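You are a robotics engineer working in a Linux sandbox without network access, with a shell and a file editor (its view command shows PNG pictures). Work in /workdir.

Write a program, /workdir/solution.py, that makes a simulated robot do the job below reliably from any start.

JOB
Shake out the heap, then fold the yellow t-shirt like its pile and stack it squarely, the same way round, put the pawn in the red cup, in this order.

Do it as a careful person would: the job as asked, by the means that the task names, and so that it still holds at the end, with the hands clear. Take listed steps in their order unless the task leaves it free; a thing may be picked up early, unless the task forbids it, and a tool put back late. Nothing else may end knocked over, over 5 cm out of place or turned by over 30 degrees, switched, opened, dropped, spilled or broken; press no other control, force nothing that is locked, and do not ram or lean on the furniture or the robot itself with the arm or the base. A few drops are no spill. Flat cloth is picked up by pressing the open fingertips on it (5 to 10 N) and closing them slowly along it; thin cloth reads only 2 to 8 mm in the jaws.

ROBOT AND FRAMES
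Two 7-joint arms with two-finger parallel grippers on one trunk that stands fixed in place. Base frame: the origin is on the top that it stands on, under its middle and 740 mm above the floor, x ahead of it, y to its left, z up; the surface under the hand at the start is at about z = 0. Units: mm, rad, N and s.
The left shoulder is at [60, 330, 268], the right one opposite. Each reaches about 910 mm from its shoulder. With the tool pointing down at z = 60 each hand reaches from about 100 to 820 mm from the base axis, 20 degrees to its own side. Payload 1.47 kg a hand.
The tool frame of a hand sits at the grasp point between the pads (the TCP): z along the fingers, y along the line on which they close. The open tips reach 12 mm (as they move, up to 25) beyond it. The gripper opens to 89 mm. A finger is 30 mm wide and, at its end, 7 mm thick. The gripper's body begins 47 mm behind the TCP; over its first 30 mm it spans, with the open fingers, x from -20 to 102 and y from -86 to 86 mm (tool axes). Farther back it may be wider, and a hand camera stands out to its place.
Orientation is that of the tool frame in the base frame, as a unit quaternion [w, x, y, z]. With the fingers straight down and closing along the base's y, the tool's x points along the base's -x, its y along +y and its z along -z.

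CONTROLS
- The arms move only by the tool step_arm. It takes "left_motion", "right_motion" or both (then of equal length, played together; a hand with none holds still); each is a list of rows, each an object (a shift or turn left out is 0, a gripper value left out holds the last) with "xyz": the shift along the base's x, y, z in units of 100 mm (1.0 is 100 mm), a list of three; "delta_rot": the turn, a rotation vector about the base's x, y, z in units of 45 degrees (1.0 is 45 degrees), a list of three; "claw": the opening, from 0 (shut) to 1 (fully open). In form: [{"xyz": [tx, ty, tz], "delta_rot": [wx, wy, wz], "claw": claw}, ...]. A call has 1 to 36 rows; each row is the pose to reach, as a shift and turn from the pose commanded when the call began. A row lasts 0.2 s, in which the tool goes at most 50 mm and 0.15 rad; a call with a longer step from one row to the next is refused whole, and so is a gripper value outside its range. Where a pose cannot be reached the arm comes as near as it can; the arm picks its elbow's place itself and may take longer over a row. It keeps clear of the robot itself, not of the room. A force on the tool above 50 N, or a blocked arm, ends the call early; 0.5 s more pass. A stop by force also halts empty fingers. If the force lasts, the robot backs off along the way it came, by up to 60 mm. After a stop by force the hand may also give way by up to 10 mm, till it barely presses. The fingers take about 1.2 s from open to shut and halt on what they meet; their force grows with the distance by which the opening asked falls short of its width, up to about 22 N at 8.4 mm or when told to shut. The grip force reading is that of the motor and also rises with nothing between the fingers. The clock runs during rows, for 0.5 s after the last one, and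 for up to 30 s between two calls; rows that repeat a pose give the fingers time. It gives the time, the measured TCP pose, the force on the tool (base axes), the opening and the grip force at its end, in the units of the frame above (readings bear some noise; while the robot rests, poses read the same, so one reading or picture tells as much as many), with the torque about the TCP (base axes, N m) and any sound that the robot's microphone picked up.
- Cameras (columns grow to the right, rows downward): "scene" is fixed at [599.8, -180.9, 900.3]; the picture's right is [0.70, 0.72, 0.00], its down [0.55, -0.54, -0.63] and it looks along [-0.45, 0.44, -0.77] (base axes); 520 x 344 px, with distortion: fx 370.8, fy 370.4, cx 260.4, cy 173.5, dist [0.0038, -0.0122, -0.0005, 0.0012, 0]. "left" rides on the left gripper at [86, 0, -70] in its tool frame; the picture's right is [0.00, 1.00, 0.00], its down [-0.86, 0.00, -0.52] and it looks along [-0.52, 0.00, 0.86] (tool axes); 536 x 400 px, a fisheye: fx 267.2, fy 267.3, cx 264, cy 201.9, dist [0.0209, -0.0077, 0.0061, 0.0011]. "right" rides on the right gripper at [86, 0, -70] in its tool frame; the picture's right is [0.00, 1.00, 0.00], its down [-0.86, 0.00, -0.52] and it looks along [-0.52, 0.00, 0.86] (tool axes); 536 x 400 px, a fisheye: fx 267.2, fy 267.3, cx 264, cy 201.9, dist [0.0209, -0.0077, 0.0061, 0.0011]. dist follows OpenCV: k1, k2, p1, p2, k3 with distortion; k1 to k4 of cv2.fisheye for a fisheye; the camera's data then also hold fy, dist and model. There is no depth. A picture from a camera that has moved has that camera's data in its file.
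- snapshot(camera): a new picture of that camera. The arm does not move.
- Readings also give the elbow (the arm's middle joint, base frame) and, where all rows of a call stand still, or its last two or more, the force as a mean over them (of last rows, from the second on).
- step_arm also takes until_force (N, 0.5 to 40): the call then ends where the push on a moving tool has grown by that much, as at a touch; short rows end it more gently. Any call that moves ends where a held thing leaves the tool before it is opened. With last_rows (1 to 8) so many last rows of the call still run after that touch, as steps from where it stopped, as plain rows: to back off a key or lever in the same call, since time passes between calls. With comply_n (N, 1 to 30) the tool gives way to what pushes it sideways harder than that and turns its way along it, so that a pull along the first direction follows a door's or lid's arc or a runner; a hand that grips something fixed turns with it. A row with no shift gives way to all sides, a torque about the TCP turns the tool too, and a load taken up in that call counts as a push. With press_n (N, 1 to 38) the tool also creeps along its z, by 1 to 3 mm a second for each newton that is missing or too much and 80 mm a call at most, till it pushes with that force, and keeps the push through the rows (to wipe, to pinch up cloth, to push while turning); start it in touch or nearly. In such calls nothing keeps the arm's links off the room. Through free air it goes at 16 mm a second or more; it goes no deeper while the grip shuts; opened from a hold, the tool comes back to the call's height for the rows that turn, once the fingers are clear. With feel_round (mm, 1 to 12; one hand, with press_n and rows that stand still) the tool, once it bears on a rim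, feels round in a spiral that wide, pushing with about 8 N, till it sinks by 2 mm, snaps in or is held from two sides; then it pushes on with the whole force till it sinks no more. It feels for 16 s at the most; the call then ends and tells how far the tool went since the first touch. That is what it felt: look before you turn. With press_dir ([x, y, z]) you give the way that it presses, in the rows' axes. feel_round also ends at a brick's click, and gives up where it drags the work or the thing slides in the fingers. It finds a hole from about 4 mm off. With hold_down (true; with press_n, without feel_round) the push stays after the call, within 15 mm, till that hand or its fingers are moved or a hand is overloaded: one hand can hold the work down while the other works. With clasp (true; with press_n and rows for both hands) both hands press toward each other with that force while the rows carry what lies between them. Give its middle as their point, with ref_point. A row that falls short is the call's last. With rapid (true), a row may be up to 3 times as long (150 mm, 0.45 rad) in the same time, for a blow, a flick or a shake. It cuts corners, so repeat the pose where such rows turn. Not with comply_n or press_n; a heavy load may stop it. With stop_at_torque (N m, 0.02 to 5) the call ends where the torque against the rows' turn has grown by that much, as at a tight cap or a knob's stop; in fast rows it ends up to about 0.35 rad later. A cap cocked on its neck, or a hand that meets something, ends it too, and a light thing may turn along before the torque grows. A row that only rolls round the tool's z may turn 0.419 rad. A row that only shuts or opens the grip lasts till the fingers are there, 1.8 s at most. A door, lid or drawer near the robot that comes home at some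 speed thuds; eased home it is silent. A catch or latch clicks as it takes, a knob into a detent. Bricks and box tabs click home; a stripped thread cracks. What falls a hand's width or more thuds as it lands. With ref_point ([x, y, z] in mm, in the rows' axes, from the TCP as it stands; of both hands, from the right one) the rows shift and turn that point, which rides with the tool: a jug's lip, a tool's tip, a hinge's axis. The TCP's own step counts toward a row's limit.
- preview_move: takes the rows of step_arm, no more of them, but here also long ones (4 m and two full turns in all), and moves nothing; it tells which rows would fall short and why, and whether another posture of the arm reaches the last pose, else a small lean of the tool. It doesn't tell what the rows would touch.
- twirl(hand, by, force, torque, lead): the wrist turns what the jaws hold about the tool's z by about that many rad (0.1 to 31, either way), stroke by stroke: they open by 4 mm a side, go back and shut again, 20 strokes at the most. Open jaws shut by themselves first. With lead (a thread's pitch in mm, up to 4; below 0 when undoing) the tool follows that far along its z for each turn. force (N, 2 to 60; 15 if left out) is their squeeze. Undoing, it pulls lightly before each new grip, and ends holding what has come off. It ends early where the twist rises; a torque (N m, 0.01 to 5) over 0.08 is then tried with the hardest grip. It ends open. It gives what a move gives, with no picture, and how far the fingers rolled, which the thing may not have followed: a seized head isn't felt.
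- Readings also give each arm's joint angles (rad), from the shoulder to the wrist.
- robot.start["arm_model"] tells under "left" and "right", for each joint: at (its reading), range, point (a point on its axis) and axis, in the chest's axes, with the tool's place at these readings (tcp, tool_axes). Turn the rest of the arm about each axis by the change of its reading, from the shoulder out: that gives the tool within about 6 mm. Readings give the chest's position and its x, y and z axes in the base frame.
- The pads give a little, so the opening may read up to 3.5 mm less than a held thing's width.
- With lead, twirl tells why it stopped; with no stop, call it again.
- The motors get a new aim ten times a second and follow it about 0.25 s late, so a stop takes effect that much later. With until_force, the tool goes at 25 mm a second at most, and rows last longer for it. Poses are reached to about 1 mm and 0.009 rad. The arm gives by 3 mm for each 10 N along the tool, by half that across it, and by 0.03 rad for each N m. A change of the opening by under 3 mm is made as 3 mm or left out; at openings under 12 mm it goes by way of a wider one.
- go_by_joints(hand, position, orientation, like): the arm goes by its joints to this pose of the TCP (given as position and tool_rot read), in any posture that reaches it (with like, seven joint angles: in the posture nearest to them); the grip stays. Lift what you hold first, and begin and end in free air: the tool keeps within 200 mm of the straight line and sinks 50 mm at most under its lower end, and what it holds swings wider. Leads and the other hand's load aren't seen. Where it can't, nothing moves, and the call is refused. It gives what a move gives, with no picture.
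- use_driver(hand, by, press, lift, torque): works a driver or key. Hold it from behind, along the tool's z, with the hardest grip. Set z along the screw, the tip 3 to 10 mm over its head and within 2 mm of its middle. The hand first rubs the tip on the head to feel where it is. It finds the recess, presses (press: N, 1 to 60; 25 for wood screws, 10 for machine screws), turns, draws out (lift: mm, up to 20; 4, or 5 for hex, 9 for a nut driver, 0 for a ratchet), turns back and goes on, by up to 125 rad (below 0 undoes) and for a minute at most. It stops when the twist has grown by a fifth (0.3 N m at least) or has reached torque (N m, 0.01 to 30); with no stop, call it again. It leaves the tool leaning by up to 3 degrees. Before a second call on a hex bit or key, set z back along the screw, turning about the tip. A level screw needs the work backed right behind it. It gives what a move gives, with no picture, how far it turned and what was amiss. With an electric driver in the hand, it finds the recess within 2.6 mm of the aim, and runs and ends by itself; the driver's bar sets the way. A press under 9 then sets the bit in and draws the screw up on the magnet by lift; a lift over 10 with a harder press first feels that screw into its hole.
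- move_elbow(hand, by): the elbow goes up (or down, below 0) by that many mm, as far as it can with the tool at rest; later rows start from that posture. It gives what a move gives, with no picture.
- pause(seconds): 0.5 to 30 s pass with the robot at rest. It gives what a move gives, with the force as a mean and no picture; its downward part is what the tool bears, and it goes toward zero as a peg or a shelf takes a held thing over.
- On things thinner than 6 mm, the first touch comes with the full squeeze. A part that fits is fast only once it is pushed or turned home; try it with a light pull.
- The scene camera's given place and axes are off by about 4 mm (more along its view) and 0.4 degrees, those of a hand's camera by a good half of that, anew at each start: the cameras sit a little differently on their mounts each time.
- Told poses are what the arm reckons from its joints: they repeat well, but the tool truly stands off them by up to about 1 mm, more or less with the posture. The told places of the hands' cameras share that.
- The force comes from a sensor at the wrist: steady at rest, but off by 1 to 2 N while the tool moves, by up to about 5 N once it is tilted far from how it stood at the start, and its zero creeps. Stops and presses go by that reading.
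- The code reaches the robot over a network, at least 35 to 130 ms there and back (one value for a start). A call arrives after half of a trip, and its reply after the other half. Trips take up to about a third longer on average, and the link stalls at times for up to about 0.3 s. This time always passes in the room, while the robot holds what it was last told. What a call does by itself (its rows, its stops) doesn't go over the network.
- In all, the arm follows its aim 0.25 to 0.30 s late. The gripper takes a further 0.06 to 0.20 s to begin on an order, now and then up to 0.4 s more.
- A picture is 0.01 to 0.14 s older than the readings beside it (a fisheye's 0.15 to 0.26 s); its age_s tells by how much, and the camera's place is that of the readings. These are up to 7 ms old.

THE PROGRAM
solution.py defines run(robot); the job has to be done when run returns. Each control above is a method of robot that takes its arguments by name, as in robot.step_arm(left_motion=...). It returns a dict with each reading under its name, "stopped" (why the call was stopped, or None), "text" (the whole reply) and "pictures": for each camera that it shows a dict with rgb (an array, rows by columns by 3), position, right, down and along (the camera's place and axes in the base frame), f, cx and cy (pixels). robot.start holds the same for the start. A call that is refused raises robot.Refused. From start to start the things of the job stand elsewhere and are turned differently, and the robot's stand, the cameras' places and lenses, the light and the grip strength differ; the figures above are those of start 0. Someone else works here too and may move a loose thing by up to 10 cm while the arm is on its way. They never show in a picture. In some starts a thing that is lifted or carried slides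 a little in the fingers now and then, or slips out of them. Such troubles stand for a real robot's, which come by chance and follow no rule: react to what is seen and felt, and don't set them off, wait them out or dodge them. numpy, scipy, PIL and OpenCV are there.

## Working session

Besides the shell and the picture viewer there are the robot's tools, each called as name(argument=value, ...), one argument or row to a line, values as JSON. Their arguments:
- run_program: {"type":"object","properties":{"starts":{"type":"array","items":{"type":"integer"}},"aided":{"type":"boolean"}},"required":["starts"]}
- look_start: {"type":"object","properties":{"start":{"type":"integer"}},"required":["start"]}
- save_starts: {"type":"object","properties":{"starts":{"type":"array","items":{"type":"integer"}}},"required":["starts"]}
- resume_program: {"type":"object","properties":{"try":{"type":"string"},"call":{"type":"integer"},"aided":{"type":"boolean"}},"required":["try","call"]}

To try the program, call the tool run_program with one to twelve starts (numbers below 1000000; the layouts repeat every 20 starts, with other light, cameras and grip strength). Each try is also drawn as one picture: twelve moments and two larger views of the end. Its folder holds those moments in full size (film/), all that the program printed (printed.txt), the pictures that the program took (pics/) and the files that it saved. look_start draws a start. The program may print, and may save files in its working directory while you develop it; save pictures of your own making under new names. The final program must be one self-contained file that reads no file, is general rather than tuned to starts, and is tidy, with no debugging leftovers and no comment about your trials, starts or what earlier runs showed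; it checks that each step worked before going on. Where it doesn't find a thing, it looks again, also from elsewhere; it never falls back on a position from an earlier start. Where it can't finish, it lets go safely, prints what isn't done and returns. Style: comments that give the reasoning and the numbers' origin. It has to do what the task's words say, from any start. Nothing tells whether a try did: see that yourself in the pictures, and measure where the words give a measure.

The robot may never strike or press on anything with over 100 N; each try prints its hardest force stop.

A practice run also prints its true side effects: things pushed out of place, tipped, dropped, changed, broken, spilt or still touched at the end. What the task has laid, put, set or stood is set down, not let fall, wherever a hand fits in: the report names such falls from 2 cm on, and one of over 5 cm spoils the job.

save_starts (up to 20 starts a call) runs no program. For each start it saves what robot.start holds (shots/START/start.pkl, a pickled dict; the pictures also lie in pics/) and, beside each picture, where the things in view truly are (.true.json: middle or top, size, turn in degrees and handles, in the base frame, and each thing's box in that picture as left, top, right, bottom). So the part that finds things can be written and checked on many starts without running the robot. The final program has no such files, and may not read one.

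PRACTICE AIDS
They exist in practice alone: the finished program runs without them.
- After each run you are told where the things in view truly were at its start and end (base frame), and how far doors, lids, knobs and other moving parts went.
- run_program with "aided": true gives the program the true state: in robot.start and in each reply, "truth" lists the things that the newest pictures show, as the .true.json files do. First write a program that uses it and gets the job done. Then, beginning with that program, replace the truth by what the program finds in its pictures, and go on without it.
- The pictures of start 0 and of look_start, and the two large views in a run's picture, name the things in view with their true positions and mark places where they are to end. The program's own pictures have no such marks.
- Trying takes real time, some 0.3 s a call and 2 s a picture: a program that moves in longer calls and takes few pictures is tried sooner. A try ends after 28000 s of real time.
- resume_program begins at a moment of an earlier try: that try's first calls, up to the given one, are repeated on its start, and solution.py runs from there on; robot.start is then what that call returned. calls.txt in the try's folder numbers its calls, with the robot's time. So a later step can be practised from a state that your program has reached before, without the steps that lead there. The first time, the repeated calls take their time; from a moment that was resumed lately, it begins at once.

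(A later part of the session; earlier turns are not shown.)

```bash
cd /workdir; wc -l src/*.py; cat src/a_motion.py
```

```text
  364 src/a_motion.py
  319 src/b_vision.py
  812 src/c_job.py
   11 src/v1.py
    2 src/v2.py
    3 src/v3.py
  111 src/x1.py
   22 src/x2.py
 1644 total
"""Shake out the heap, fold the yellow t-shirt like its pile, stack it, and put the pawn in the red cup.

The shirt is hung by a tip to find its corners, spread face down with two hands, folded at both
sides and then in half, and turned over as it is laid on the pile. Each step is checked by the
jaws' opening and by a picture; a step that fails is repeated, or the shirt is spread anew.
Lengths are in mm, angles in degrees and forces in N.
"""
import time
from contextlib import suppress

import cv2
import numpy as np
from scipy import ndimage, optimize
from scipy.spatial.transform import Rotation
import json  #DBG
T0 = time.time()  #DBG
def log(*a):  #DBG
    with open('log.txt', 'a') as f: print(*[np.round(x).astype(int).tolist() if isinstance(x, np.ndarray) else round(float(x), 2) if isinstance(x, (float, np.floating)) else x for x in a], file=f)  #DBG

HANDS = ('left', 'right')
SIDE = {'left': 1, 'right': -1}

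# The gripper, from its data sheet.
WIDE = 89.0         # full opening
TIP = 24.5          # how far the shut fingertips reach beyond the TCP
FINGER = 15.0       # half a finger's width
EYE = np.array([86.0, 0.0, -70.0 - TIP])    # the hand's camera, in tool axes from the fingertips
# The arm, from robot.start["arm_model"].
UPPER_ARM, FOREARM = 298.0, 351.0
ELBOW_AHEAD = 52.0                      # how far the elbow sits ahead of the upper arm's axis
WRIST_BACK, WRIST_ASIDE = 247.0, 76.0   # where joint 6 sits, from the TCP
STRETCH = (180.0, 635.0)                # shoulder to joint 6, with a reserve at both ends
ARM_SIDE = 115.0                        # how far the elbow and the forearm stand out to the side
# Outer points of the hand's camera, body and wrist, in tool axes from the fingertips.
HULL = np.array([[104, 0, -85], [104, 0, -115], [-65, 0, -125], [-65, 0, -165], [0, 62, -75],
                 [0, -62, -75], [0, 50, -270], [0, -50, -270], [50, 0, -270], [-50, 0, -270]], float)


class Setback(Exception):
    """A step did not work; the caller lets go and tries again."""


# ---------------------------------------------------------------- plane geometry

def unit(angle):
    return np.array([np.cos(np.radians(angle)), np.sin(np.radians(angle))])


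def heading(vector):
    return float(np.degrees(np.arctan2(vector[1], vector[0])))


def norm(vector):
    return float(np.linalg.norm(vector))


def wrap(angle, half=180.0):
    return (angle + half) % (2 * half) - half


def cheapest(options):
    return min(options, key=lambda option: option[0])


class Frame:
    """Axes on the table: v runs along `angle`, u to the left of it."""

    def __init__(self, origin, angle):
        self.origin, self.angle = np.array(origin[:2], float), float(angle)
        self.u, self.v = unit(angle + 90), unit(angle)

    def at(self, u, v):
        return self.origin + np.multiply.outer(u, self.u) + np.multiply.outer(v, self.v)

    def local(self, points):
        offset = np.asarray(points)[..., :2] - self.origin
        return np.stack([offset @ self.u, offset @ self.v], -1)


# ---------------------------------------------------------------- poses
# A pose is [x, y, z, yaw, lean x, lean y]: the place of the shut fingertips, the way in which the
# camera stands out (the jaws close across it), and how far the fingers point away from plumb.

def pose(xy, z, yaw, lean=(0.0, 0.0)):
    return np.array([xy[0], xy[1], z, yaw, lean[0], lean[1]], float)


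def shifted(p, by=(0.0, 0.0), up=0.0):
    return p + [by[0], by[1], up, 0, 0, 0]


def placed(p, xy=None, z=None):
    return pose(p if xy is None else xy, p[2] if z is None else z, p[3], p[4:])


def leaning(p):
    return Rotation.from_rotvec([p[5], -p[4], 0], degrees=True)


def rotation(p):
    return leaning(p) * Rotation.from_euler('xz', [180, p[3]], degrees=True)


def tcp(p):
    return p[:3] - TIP * rotation(p).apply([0, 0, 1])


def backed(p, by):
    """Drawn back along the fingers."""
    return np.r_[p[:3] - rotation(p).apply([0, 0, by]), p[3:]]


def peering(p, height):
    """Turned like p, with the thing at its place and that height 190 mm from the camera, clear of the fingers."""
    return np.r_[[*p[:2], height] - rotation(p).apply([40, 0, 90]), p[3:]]


def in_turn(*stations):
    """Turn a series of {hand: pose} into {hand: series of poses}."""
    return {hand: [station[hand] for station in stations] for hand in stations[0]}


class Arms:
    """Moves the hands through fingertip poses and keeps the latest reading."""

    def __init__(self, robot):
        self.robot, self.reading = robot, robot.start
        self.shoulder = {hand: np.add(robot.start['chest position'], robot.start['arm_model'][hand]['point'][0])
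                         for hand in HANDS}
        self.opening = {hand: self.reading[hand + '_opening'] for hand in HANDS}
        self.wall = np.inf      # x of the wall beyond the table, once it has been seen
        # A pale wall to the left can't be told from the table, so the arms keep to where the left
        # one stands at the start, and later to where things are seen to stand.
        self.free_y = max(self.shoulder['left'][1] + ARM_SIDE + 10, self.reading['left_position'][1] + 60)
        self.n = 0; self.truth = robot.start.get('truth')  #DBG

    def note(self, tag, hands=HANDS):  #DBG
        l = self.reading; self.n += 1  #DBG
        import sys; tag = tag or next(f.f_code.co_name for f in (sys._getframe(k) for k in range(2, 9)) if f.f_code.co_name not in ('go', 'play', 'swing', 'by_joints', 'note', '<genexpr>'))  #DBG
        log(f"[{self.n}] t={l['time_s']:.1f} r={time.time()-T0:.0f} {tag}", *[f"{h[0].upper()}{self.now(h).round().astype(int).tolist()} F{np.round(l[h+'_contact_force']).astype(int).tolist()} o={l[h+'_opening']} q={np.round(l[h+'_joint angles'],1).tolist()}" for h in hands], f"ey={l['left_elbow'][1]:.0f}" if l['left_elbow'][1] > 365 else '', ('STOP ' + l['stopped'][:110]) if l['stopped'] else '', *['NOTE ' + x[:170] for x in l['text'].split('\n') if any(k in x for k in ('short', 'sound', 'hardest press', 'reach', 'clear'))])  #DBG
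    def now(self, hand):
        w, x, y, z = self.reading[hand + '_tool_rot']
        tool = Rotation.from_quat([x, y, z, w])
        along = tool.apply([0, 0, 1])
        tips = self.reading[hand + '_position'] + TIP * along
        p = pose(tips, tips[2], 0, np.degrees(np.arccos(np.clip(-along[2], -1, 1))) * unit(heading(along)))
        # The joints tell which full turn the wrist is on, so that it is never wound into its stop.
        joints = self.reading[hand + '_joint angles']
        rough = -SIDE[hand] * np.degrees(joints[0] + joints[2] - joints[6])
        p[3] = rough + wrap(heading((leaning(p).inv() * tool).apply([1, 0, 0])) - rough)
        return p

    def gap(self, hand):
        return self.reading[hand + '_opening']

    def force(self, hand):
        return np.array(self.reading[hand + '_contact_force'])

    def azimuth(self, hand, point):
        return heading(point[:2] - self.shoulder[hand][:2])

    def excess(self, hand, p):
        """By how many mm and degrees a pose breaks each limit: two of the room, then those of the arm."""
        tool = rotation(p)
        top = p[:3] - (WRIST_BACK + TIP) * tool.apply([0, 0, 1])
        azimuth = self.azimuth(hand, top)
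        wrist = top - WRIST_ASIDE * leaning(p).apply([*unit(azimuth), 0]) - self.shoulder[hand]
        stretch = norm(wrist)
        bend = (UPPER_ARM ** 2 + stretch ** 2 - FOREARM ** 2) / (2 * UPPER_ARM * stretch)
        rise = np.arctan2(wrist[2], norm(wrist[:2])) + np.arccos(np.clip(bend, -1, 1))
        elbow, (ahead, aside) = UPPER_ARM * np.cos(rise), unit(azimuth)
        far, left = (p[:3] + tool.apply(HULL)).max(0)[:2]
        # An upper arm that leans back swings out to the left as the arm turns to the right.
        behind = (ELBOW_AHEAD - elbow) * np.sin(np.radians(np.clip(-2.5 * azimuth, 0, 90))) - 15
        arm_left = max(max(elbow * aside, wrist[1]) + ARM_SIDE * abs(ahead), behind + ARM_SIDE)
        return (far - (self.wall - 12), max(left, self.shoulder[hand][1] + arm_left) - self.free_y,
                stretch - STRETCH[1], STRETCH[0] - stretch,
                abs(p[3] - azimuth) - 155)      # joint 7 ends at 175

    def strain(self, hand, p):
        return sum(max(0.0, amount) for amount in self.excess(hand, p))

    def check_room(self, hand, p):
        """Refuse a pose that uses up the whole margin to a wall."""
        if max(self.excess(hand, p)[:2]) > max(12, 2 + max(self.excess(hand, self.now(hand))[:2])):
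            log('ROOM', hand, p, np.array(self.excess(hand, p)))  #DBG
            raise Setback('a wall is in the way')

    def eased(self, poses, along=None):
        """Add to all of {hand: pose} the least common lean (along one way, if given) that fits."""
        ways = [unit(angle) for angle in range(0, 360, 30)] if along is None else [along, -along]
        best = (np.inf, poses)
        for amount in range(0, 56, 4):
            if amount >= best[0]:
                break
            for way in ways:
                trial = {hand: p + [0, 0, 0, 0, *(amount * way)] for hand, p in poses.items()}
                cost = amount + 3 * sum(self.strain(hand, p) for hand, p in trial.items())
                if cost < best[0]:
                    best = (cost, trial)
        if best[0] > 70: log('STRAIN', best[0], *best[1].values())  #DBG
        return best[1]

    def stance(self, hand, points, closing):
        """The cost and pose of a hand at the first point, jaws along `closing`, that reaches them all.

        It leans only about the closing line, so that both fingertips meet the table together.
        """
        azimuth = self.azimuth(hand, points[0])
        options = []
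        for yaw in (azimuth + wrap(closing + quarter - azimuth) for quarter in (90, -90)):
            for lean in range(-40, 51, 5):
                poses = [pose(point, 0, yaw, lean * unit(yaw)) for point in points]
                cost = abs(lean) + 0.1 * abs(yaw - azimuth) + 3 * sum(self.strain(hand, p) for p in poses)
                options.append((cost, poses[0]))
        return cheapest(options)

    def vantage(self, hand, xy, height):
        """A pose whose camera looks down on xy from that height, or from as near it as it can.

        With a lean of 14 degrees toward the camera, plumb lies in the middle of the picture's
        clear part; the picture's long side is best laid along y.
        """
        outward = unit(self.azimuth(hand, np.asarray(xy)))
        options = []
        for yaw in range(-180, 181, 20):
            for lean in (14, 2, 26):
                for aside in (0, 50, 100, 150, -50):
                    p = pose((0, 0), 0, yaw, lean * unit(yaw))
                    p[:3] = [*(xy + aside * outward), height] - rotation(p).apply(EYE)
                    cost = 3 * self.strain(hand, p) + 0.2 * abs(yaw) + abs(lean - 14) + 0.5 * abs(aside)
                    options.append((cost, p))
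        return cheapest(options)[1]

    def row(self, hand, p):
        start = self.now(hand)
        turn = rotation(p) * rotation(start).inv()
        return {'xyz': ((tcp(p) - tcp(start)) / 100).tolist(),
                'delta_rot': (turn.as_rotvec(degrees=True) / 45).tolist(),
                'claw': float(np.clip(self.opening[hand] / WIDE, 0, 1))}

    def reaches(self, hand, poses):
        """Whether the robot itself finds the way through these poses clear of its own parts."""
        reply = self.robot.preview_move(**{hand + '_motion': [self.row(hand, p) for p in poses]})
        self.n += 1; log(f'[{self.n}] preview', reply['text'][:130])  #DBG
        return 'fall short' not in reply['text']

    def play(self, paths, **options):
        """Run {hand: [(pose, opening or None), ...]} row by row, 36 rows to a call."""
        count, done = len(next(iter(paths.values()))), 0
        while done < count:
            batch = {hand: path[done:done + 36] for hand, path in paths.items()}
            holding = [hand for hand in paths if self.opening[hand] == 0]
            motions = {}
            for hand, path in batch.items():
                motions[hand + '_motion'] = rows = []
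                for p, opening in path:
                    if opening is not None:
                        self.opening[hand] = opening
                    rows.append(self.row(hand, p))
            try:
                self.reading = self.robot.step_arm(**motions, **options)
            except self.robot.Refused as refusal:
                raise Setback(str(refusal))
            self.note('', paths)  #DBG
            stopped = self.reading['stopped']
            if not stopped:
                if any(norm(self.now(hand)[:3] - path[-1][0][:3]) > 30 for hand, path in batch.items()):
                    raise Setback('the arms cannot get there')
                done += 36
            elif 'until_force' in options:
                return
            elif 'left the tool' in stopped and not any(self.opening[hand] == 0 for hand in holding):
                # Cloth that drops off open fingers ends the call too: go on from the nearest row.
                misses = sum(np.linalg.norm([p - self.now(hand) for p, _ in path], axis=1)
                             for hand, path in batch.items())
                done += int(np.argmin(misses)) + 1
            else:
                raise Setback(stopped)

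    def go(self, goals, step=45.0, turn=8.0, opening=None, hold=0, **options):
        """Move in straight lines through {hand: pose or list of poses}.

        `step` (mm) and `turn` limit a row, a little under the robot's 50 mm and 0.15 rad; `step`
        and `opening` may also be lists, with one value for each leg.
        """
        goals = {hand: goal if isinstance(goal, list) else [goal] for hand, goal in goals.items()}
        here = {hand: self.now(hand) for hand in goals}
        paths = {hand: [] for hand in goals}
        for leg in range(len(next(iter(goals.values())))):
            leg_step = step[leg] if isinstance(step, list) else step
            leg_opening = opening[leg] if isinstance(opening, list) else opening
            ways = {hand: goals[hand][leg] - here[hand] for hand in goals}
            rows = max(1, *(int(np.ceil(max(norm(way[:3]) / leg_step, norm(way[3:]) / turn)))
                            for way in ways.values()))
            for hand, way in ways.items():
                self.check_room(hand, goals[hand][leg])
                paths[hand] += [(here[hand] + way * (row + 1) / rows, leg_opening) for row in range(rows)]
                here[hand] = goals[hand][leg]
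        self.play({hand: path + path[-1:] * hold for hand, path in paths.items()}, **options)

    def nearness(self, hand, start, end):
        """How far the hand gets into the far wall's margin when it goes by the joints.

        It then goes round the shoulder, and bulges by up to a tenth of its way.
        """
        foot = self.shoulder[hand][:2]
        polar = np.array([[norm(p[:2] - foot), self.azimuth(hand, p)] for p in (start, end)])
        amounts = []
        for part in np.linspace(0, 1, 11):
            radius, azimuth = polar[0] + part * (polar[1] - polar[0])
            radius += 0.35 * part * (1 - part) * norm(end[:3] - start[:3])
            amounts.append(self.excess(hand, placed(start + part * (end - start), foot + radius * unit(azimuth)))[0])
        return max(amounts)

    def swing(self, hand, p):
        """Go through free air by the joints, and by a point farther in if the wall is in the way."""
        self.check_room(hand, p)
        here = self.now(hand)
        allowed = 2 + max(0, self.excess(hand, here)[0], self.excess(hand, p)[0])
        if self.nearness(hand, here, p) > allowed:
            for inward in range(10, 171, 20):
                via = shifted((here + p) / 2, (-inward, 0))
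                if max(self.nearness(hand, here, via), self.nearness(hand, via, p)) <= allowed:
                    break
            self.by_joints(hand, self.eased({hand: via})[hand])
        self.by_joints(hand, p)

    def by_joints(self, hand, p):
        """Go in the posture that has the elbow straight up, for which rough angles will do."""
        azimuth = self.azimuth(hand, backed(p, WRIST_BACK + TIP))
        radius = norm(tcp(p)[:2] - self.shoulder[hand][:2])
        pitch = (radius - 480) / 300 + (330 - p[2]) / 500
        swivel, roll, twist = -SIDE[hand] * np.radians([azimuth, 1.2 * p[4:] @ unit(azimuth + 90), azimuth - p[3]])
        like = [swivel, pitch, 0, 2.0, roll, 1.2, twist]
        x, y, z, w = rotation(p).as_quat()
        try:
            self.reading = self.robot.go_by_joints(hand=hand, position=tcp(p).tolist(),
                                                   orientation=[w, x, y, z], like=like)
        except self.robot.Refused:
            log('REFUSED', hand, p)  #DBG
            return self.go({hand: p})
        self.note('swing', [hand])  #DBG
        if self.reading['stopped']:
            raise Setback(self.reading['stopped'])

    def rise(self, z, hands=HANDS):
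        """Take empty hands straight up to z at least, and open them wide for the cameras."""
        goals = {hand: self.now(hand) for hand in hands if self.opening[hand] < WIDE - 3}
        for hand in hands:
            if self.now(hand)[2] < z - 10:
                goals.update(self.eased({hand: placed(self.now(hand), z=z)}))
        if goals:
            self.go(goals, opening=WIDE)

    def picture(self, hand, name=None):
        time.sleep(0.3)     # a picture is up to 0.26 s old, and has to show the arm at rest
        reply = self.robot.snapshot(camera=hand)
        self.n += 1; p = reply['pictures'][hand]; self.truth = reply.get('truth'); t = next((t for t in self.truth or [] if t['name'] == 'yellow t-shirt'), None)  #DBG
        import sys; name = name or next(f.f_code.co_name for f in (sys._getframe(k) for k in range(1, 9)) if f.f_code.co_name not in ('look', 'view', 'look_at_shirt', 'picture', '<genexpr>'))  #DBG
        log(f'[{self.n}] snap', hand, name, {k: np.round(t[k]).astype(int).tolist() if k != 'lies_open' else t[k] for k in ('own_corners', 'neck', 'top_z', 'lies_open')} if t else '')  #DBG
        cv2.imwrite(f'v{self.n:03d}_{name}.png', p['rgb'][:, :, ::-1])  #DBG
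        json.dump({**{k: (v.tolist() if isinstance(v, np.ndarray) else v) for k, v in p.items() if k != 'rgb'}, 'truth': t, 'all': self.truth}, open(f'v{self.n:03d}_{name}.json', 'w'))  #DBG
        return reply['pictures'][hand]
```

```bash
cd /workdir; cat src/b_vision.py
```

```text
# ---------------------------------------------------------------- seeing

CELL = 2.0
GRID = np.stack(np.meshgrid(np.arange(0, 850, CELL), np.arange(-850, 850, CELL), indexing='ij'), -1)
# The part of a hand camera's picture that its own open fingers and palm cover, in pixels.
BLIND = np.array([[0, 400], [0, 345], [85, 300], [135, 232], [170, 232], [192, 290], [178, 348],
                  [356, 348], [342, 290], [364, 232], [398, 232], [450, 300], [536, 345], [536, 400]])

# The shirt as measured lying flat: u across it, v from the hem to the neck.
HALF_WIDTH, ARMPIT, LENGTH, CUFF = 143.0, 222.0, 380.0, 80.0
FLAT_AREA = 110000.0
BODY = np.array([[HALF_WIDTH, 0], [HALF_WIDTH, ARMPIT], [HALF_WIDTH, 325], [125, 343], [48, LENGTH], [0, 370]])
BODY = np.vstack([BODY, BODY[-2::-1] * [-1, 1]])
SLEEVES = np.array([[185, 215], [225, 290], [125, 345], [-125, 345], [-225, 290], [-185, 215]], float)
# Its kite print: from the teal quarter to the red one is 41 degrees right of the way to the collar.
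KITE_SLANT = 41.0
PAWN_WIDTH, PAWN_HEIGHT, CUP_HEIGHT = 24.0, 46.0, 58.0


def project(picture, points):
    """Pixels at which points show in a fisheye picture."""
    offset = np.asarray(points, float) - picture['position']
    x, y, z = offset @ picture['right'], offset @ picture['down'], offset @ picture['along']
    radius = np.hypot(x, y) + 1e-9
    angle = np.arctan2(radius, z)
    bent = angle * np.polyval([*picture['dist'][3::-1], 1], angle ** 2)
    scale = np.where(angle < 1.3, bent, 9) / radius
    return np.stack([picture['f'] * x * scale + picture['cx'], picture['fy'] * y * scale + picture['cy']], -1)


def cells(points):
    return (np.asarray(points, float)[..., :2] - GRID[0, 0]) / CELL


def sample(field, points):
    return ndimage.map_coordinates(field, np.moveaxis(cells(points), -1, 0), order=1, mode='nearest')


def hull_region(points):
    mask = np.zeros(GRID.shape[:2], np.uint8)
    cv2.fillConvexPoly(mask, cv2.convexHull(np.round(cells(points)[:, ::-1]).astype(np.int32)), 1)
    return mask > 0


def near(point, radius):
    return np.linalg.norm(GRID - point[:2], axis=2) < radius


def morph(mask, operation, size):
    width = 2 * int(size / CELL / 2) + 1
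    disc = cv2.getStructuringElement(cv2.MORPH_ELLIPSE, (width, width))
    return cv2.morphologyEx(mask.astype(np.uint8), operation, disc) > 0


def blobs(mask, least=0.0):
    """The connected parts of at least that many square mm, largest first."""
    labels, _ = ndimage.label(mask)
    areas = np.bincount(labels.ravel())[1:] * CELL ** 2
    return [labels == index + 1 for index in np.argsort(-areas) if areas[index] >= least]


def area(mask):
    return mask.sum() * CELL ** 2


def outside_by(mask):
    """Distance from the mask's outline, negative within it."""
    return (ndimage.distance_transform_edt(~mask) - ndimage.distance_transform_edt(mask)) * CELL


def middle_of(mask):
    """The point that lies deepest within the mask."""
    return GRID.reshape(-1, 2)[np.argmin(outside_by(mask))]


def along_edges(corners, spacing=12.0):
    return np.vstack([np.linspace(a, b, max(2, int(norm(b - a) / spacing)), endpoint=False)
                      for a, b in zip(corners[:-1], corners[1:])])


# The lines that a flat shirt's outline follows; not at the sleeves, which lie as they fall.
FLAT_OUTLINE = np.vstack([along_edges(BODY[3:8]), along_edges(np.vstack([BODY[-2:], BODY[:2]]))])


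class View:
    """A hand camera's picture, redrawn from straight above on the plane at height z."""

    def __init__(self, picture, z=4.0):
        self.picture, self.z, self.eye = picture, z, np.array(picture['position'], float)
        usable = np.zeros(picture['rgb'].shape[:2], np.uint8)
        cv2.circle(usable, (int(picture['cx']), int(picture['cy'])), 285, 1, -1)
        cv2.fillPoly(usable, [BLIND], 0)
        usable[:2] = usable[:, :2] = usable[:, -2:] = 0
        pixels = project(picture, np.dstack([GRID, np.full(GRID.shape[:2], z)])).astype(np.float32)
        self.seen = cv2.remap(usable, pixels, None, cv2.INTER_NEAREST) > 0
        smooth = cv2.GaussianBlur(picture['rgb'].astype(np.float32), (0, 0), 0.7)
        rgb = cv2.remap(smooth, pixels, None, cv2.INTER_LINEAR) + 1
        # The pale table sets the white, which takes out the light and the camera's colour cast.
        around = rgb[self.seen & near(self.eye, 450)]
        table = around[(around[:, 2] > 0.55 * around[:, 0]) & (around[:, 0] > 0.7 * around[:, 1])
                       & (around.min(1) > 50)]
        self.rgb = rgb / np.median(table if len(table) else rgb.reshape(-1, 3), 0)
        r, g, b = np.moveaxis(self.rgb, 2, 0)
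        # The cloth has g/r 0.8 and b/r 0.3; the limits lie halfway to the table and to red.
        self.yellow = self.seen & (b < 0.62 * r) & (g > 0.62 * r) & (g < r) & (r > 0.12)
        self.red = self.seen & (g < 0.55 * r) & (b < 0.6 * r) & (r > 0.2)
        self.teal = self.seen & (g > 1.3 * r) & (b > g) & (g > 0.15)
        self.wood = self.seen & (b > 0.38 * r) & (b < 0.78 * r) & (b < 0.88 * g) & (g > 0.65 * r) & (g < 0.97 * r) & (r > 0.2)
        self.pale = self.seen & (np.abs(g / r - 1) < 0.2) & (np.abs(b / r - 1) < 0.3) & (r > 0.3)

    def is_cloth(self, patch):
        """Taken as a whole, the shirts have (g - b) / r near 0.48; wood and orange paint stay under 0.33."""
        r, g, b = np.median(self.rgb[patch], 0)
        return g - b > 0.39 * r

    def shows_all(self, patch):
        return self.seen[morph(patch, cv2.MORPH_DILATE, 8)].all()

    def cast(self, points, z):
        """Where points at height z show in this view."""
        return self.eye[:2] + (points - self.eye[:2]) * (self.eye[2] - self.z) / (self.eye[2] - z)

    def kites(self):
        """A frame for each whole kite print: its middle, and the way to the collar."""
        found = []
        for spot in blobs(self.teal, 120):
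            teal = GRID[spot].mean(0)
            red = self.red & near(teal, 50)
            if area(spot) < 1200 and 100 < area(red) < 1000 and self.yellow[near(teal, 70)].mean() > 0.45:
                red = GRID[red].mean(0)
                found.append(Frame((teal + red) / 2, wrap(heading(red - teal) + KITE_SLANT)))
        return found


def fit_outline(mask, outline):
    """The frame that lays the outline's points best on the mask's edge, and their misses."""
    field, middle = outside_by(mask), GRID[mask].mean(0)

    def misses(guess):
        return sample(field, Frame(guess, guess[2]).at(*outline.T))

    guesses = [[*(middle - back * unit(angle)), angle] for angle in range(0, 360, 10) for back in (140, 165, 190)]
    guesses.sort(key=lambda guess: np.abs(misses(guess)).mean())
    fits = [optimize.least_squares(misses, guess, loss='soft_l1', f_scale=3, x_scale=[1, 1, 0.3])
            for guess in guesses[:8]]
    best = min(fits, key=lambda fit: fit.cost)
    return Frame(best.x, wrap(best.x[2])), np.abs(best.fun)


def box_around(mask, angle):
    """The frame of the smallest box round the mask, turned nearest to `angle`, and its size."""
    points = GRID[mask]
    turn = cv2.minAreaRect(points.astype(np.float32))[2]
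    frame = Frame((0, 0), angle + wrap(turn - angle, 45))
    low, high = frame.local(points).min(0), frame.local(points).max(0)
    return Frame(frame.at(*(low + high) / 2), frame.angle), high - low + CELL


def extent(frame, mask, u=None, v=None, band=10.0):
    """Where the mask begins and ends on the line at that u or at that v."""
    local = frame.local(GRID[mask])
    across = 0 if v is None else 1
    line = local[np.abs(local[:, across] - (u if v is None else v)) < band, 1 - across]
    if not len(line):
        raise Setback('the cloth is not where it was left')
    return line.min(), line.max()


def far_wall(view):
    """The x at which the pale table ends ahead of the robot."""
    band = np.abs(GRID[0, :, 1] - view.eye[1]) < 250
    table = GRID[view.pale[:, band].mean(1) > 0.3, 0, 0]
    if not len(table):
        raise Setback('the table cannot be made out')
    return table.max()


def height_from(sightings):
    """The height at which the rays of two (view, point in it) meet best."""
    (one, a), (other, b) = sightings
    slope_a, slope_b = ((view.eye[:2] - point) / (view.eye[2] - view.z) for view, point in sightings)
    apart = (a + slope_a * (other.z - one.z)) - b
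    closing = slope_a - slope_b
    return other.z - apart @ closing / (closing @ closing)


def box_corners(frame, half):
    return frame.at(half[0] * np.array([-1, 1, 1, -1]), half[1] * np.array([-1, -1, 1, 1]))


def folded_in(view):
    """All yellow cloth, and the kite of a folded shirt: the nearest with cloth all round it (or None)."""
    cloth = ndimage.binary_fill_holes(view.yellow)
    kites = [kite for kite in view.kites() if cloth[hull_region(box_corners(kite, (65, 75)))].mean() > 0.97]
    return cloth, min(kites, key=lambda kite: norm(kite.origin - view.eye[:2]), default=None)


def fit_folded(mask, kite):
    """The frame and size of a folded shirt, from its kite and the straight parts of its outline."""
    field = outside_by(mask)
    run = np.linspace(-1, 1, 12)
    one = np.ones_like(run)

    def misses(guess):
        frame, half_u, half_v = Frame(guess, guess[2]), guess[3] / 2, guess[4] / 2
        # Both sides, the fold, and the back of the neck, which lies 10 mm under the collar's tips.
        u = np.r_[half_u * one, -half_u * one, 0.6 * half_u * run, 25 * run]
        v = np.r_[0.65 * half_v * run, 0.65 * half_v * run, -half_v * one, (half_v - 10) * one]
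        return np.r_[sample(field, frame.at(u, v)), 3 * frame.local(kite.origin)[0]]

    best = optimize.least_squares(misses, [*kite.origin, kite.angle, 170, 190], loss='soft_l1', f_scale=2).x
    return Frame(best, best[2]), best[3:]


def tip_at(mask, point):
    """A point on the cloth's edge, and the way from there into the cloth."""
    inward = GRID[mask & near(point, 45)].mean(0) - point
    return point, inward / norm(inward)


def tips_of(mask):
    """The cloth's tips, those that stick out farthest and are most pointed first."""
    points = GRID[mask & ~morph(mask, cv2.MORPH_ERODE, 4)]
    cover = cv2.GaussianBlur(mask.astype(np.float32), (0, 0), 15 / CELL)
    score = np.linalg.norm(points - GRID[mask].mean(0), axis=1) - 300 * sample(cover, points)
    tips = []
    for point in points[np.argsort(-score)]:
        if all(norm(point - other) > 60 for other, _ in tips):
            tips.append(tip_at(mask, point))
    return tips


def straight_edges(mask, length, slack):
    """Straight stretches of the outline that run from one corner to the next, the clearest first.

    Each is a frame at its middle, with v pointing into the cloth, and its length and flaws in mm.
    """
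    contours, _ = cv2.findContours(mask.astype(np.uint8), cv2.RETR_EXTERNAL, cv2.CHAIN_APPROX_NONE)
    ring = max(contours, key=len)[:, 0, ::-1] * CELL + GRID[0, 0]
    ring = ndimage.gaussian_filter1d(ring, 1.0, axis=0, mode='wrap')
    run = np.r_[0, np.cumsum(np.linalg.norm(np.roll(ring, -1, 0) - ring, axis=1))]
    ring = np.stack([np.interp(np.arange(0, run[-1], 2.0), run[:-1], axis) for axis in ring.T], 1)
    back, ahead = np.roll(ring, 10, 0) - ring, np.roll(ring, -10, 0) - ring      # 20 mm each way
    turn = wrap(np.degrees(np.arctan2(*ahead.T[::-1]) - np.arctan2(*-back.T[::-1])))
    hand = np.sign(turn.sum())      # which way round the outline runs
    turn *= hand
    corners = np.flatnonzero((turn > 35) & (turn == ndimage.maximum_filter1d(turn, 15, mode='wrap')))
    found = []
    for first in corners:
        for last in corners:
            span = norm(ring[last] - ring[first])
            if abs(span - length) < slack:
                frame = Frame((ring[first] + ring[last]) / 2, wrap(heading(ring[last] - ring[first]) + 90 * hand))
                bow = frame.local(np.roll(ring, -first, 0)[:(last - first) % len(ring)])[:, 1]
                bluntness = np.maximum(0, 80 - turn[[first, last]]).sum() / 10
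                found.append((frame, span, 2 * bow.std() + bluntness + 0.2 * abs(span - length)))
    return sorted(found, key=lambda edge: edge[2])


def farthest(mask, score):
    """The cloth's tip at which a function of the place is greatest."""
    points = GRID[mask]
    return tip_at(mask, points[np.argmax(score(points))])


def trailing(view, jaws):
    """How far yellow cloth shows behind the line between two hands."""
    local = jaws.local(GRID[morph(view.yellow, cv2.MORPH_OPEN, 6) & near(jaws.origin, 130)])
    return -local[np.abs(local[:, 0]) < 85, 1].min(initial=0)


def pawns_in(view):
    """Small wooden things that stand alone on the table, most pawn-sized first.

    Each is its middle and the way in which it points if it has fallen over, else None.
    """
    # The blurred edge of yellow cloth and the sheen on a red wall look like wood.
    large = blobs(view.yellow, 4000) + [morph(spot, cv2.MORPH_DILATE, 20) for spot in blobs(view.red, 1500)]
    free = ~morph(np.any(large + [~view.seen], axis=0), cv2.MORPH_DILATE, 12)
    found = []
    for spot in blobs(morph(view.wood & free, cv2.MORPH_OPEN, 6), 200):
        middle = GRID[spot].mean(0)
        ring = near(middle, 50) & ~near(middle, 34) & free
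        solid = view.wood[near(middle, 5)].all()    # a reel's wooden end has a hole
        sharp = norm(middle - view.eye[:2]) < 0.9 * view.eye[2]
        # Seen from above it is 24 mm across; seen aslant, up to 60 mm long.
        if solid and sharp and area(spot) < 1500 and ring.any() and not spot[ring].any() and view.pale[ring].mean() > 0.7:
            foot = GRID[near(middle, PAWN_WIDTH / 2)]
            upright = hull_region(np.vstack([view.cast(foot, 0), view.cast(foot, PAWN_HEIGHT)]))
            long_way = heading(np.linalg.eigh(np.cov(GRID[spot].T))[1][:, 1])
            found.append((abs(np.log(area(spot) / 600)), middle, long_way if area(spot & ~upright) > 220 else None))
    return [entry[1:] for entry in sorted(found, key=lambda entry: entry[0])]


def holds_pawn(view, cup):
    return area(morph(view.wood & near(cup, 38), cv2.MORPH_OPEN, 6)) > 120


def cups_in(view):
    """The middle of the rim of each large red thing, for a view at the rim's height."""
    found = []
    for spot in blobs(morph(view.red, cv2.MORPH_CLOSE, 8), 2500):
        if not view.shows_all(spot):
            continue
        # Only the half of the outline that faces away from the camera is sure to be the rim.
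        outline = cv2.convexHull(GRID[spot].astype(np.float32))[:, 0]
        outline = along_edges(np.vstack([outline, outline[:1]]), 3.0)
        outline = outline[sample(outside_by(spot), outline) < 3]
        middle = GRID[spot].mean(0)
        away = middle - view.eye[:2]
        if norm(away) > 40:
            outline = outline[(outline - middle) @ away / norm(away) > -10]
        fit = optimize.least_squares(lambda c: np.linalg.norm(outline - c[:2], axis=1) - c[2],
                                     [*middle, 45], loss='soft_l1').x
        if 30 < fit[2] < 65:
            found.append(fit[:2])
    return found
```

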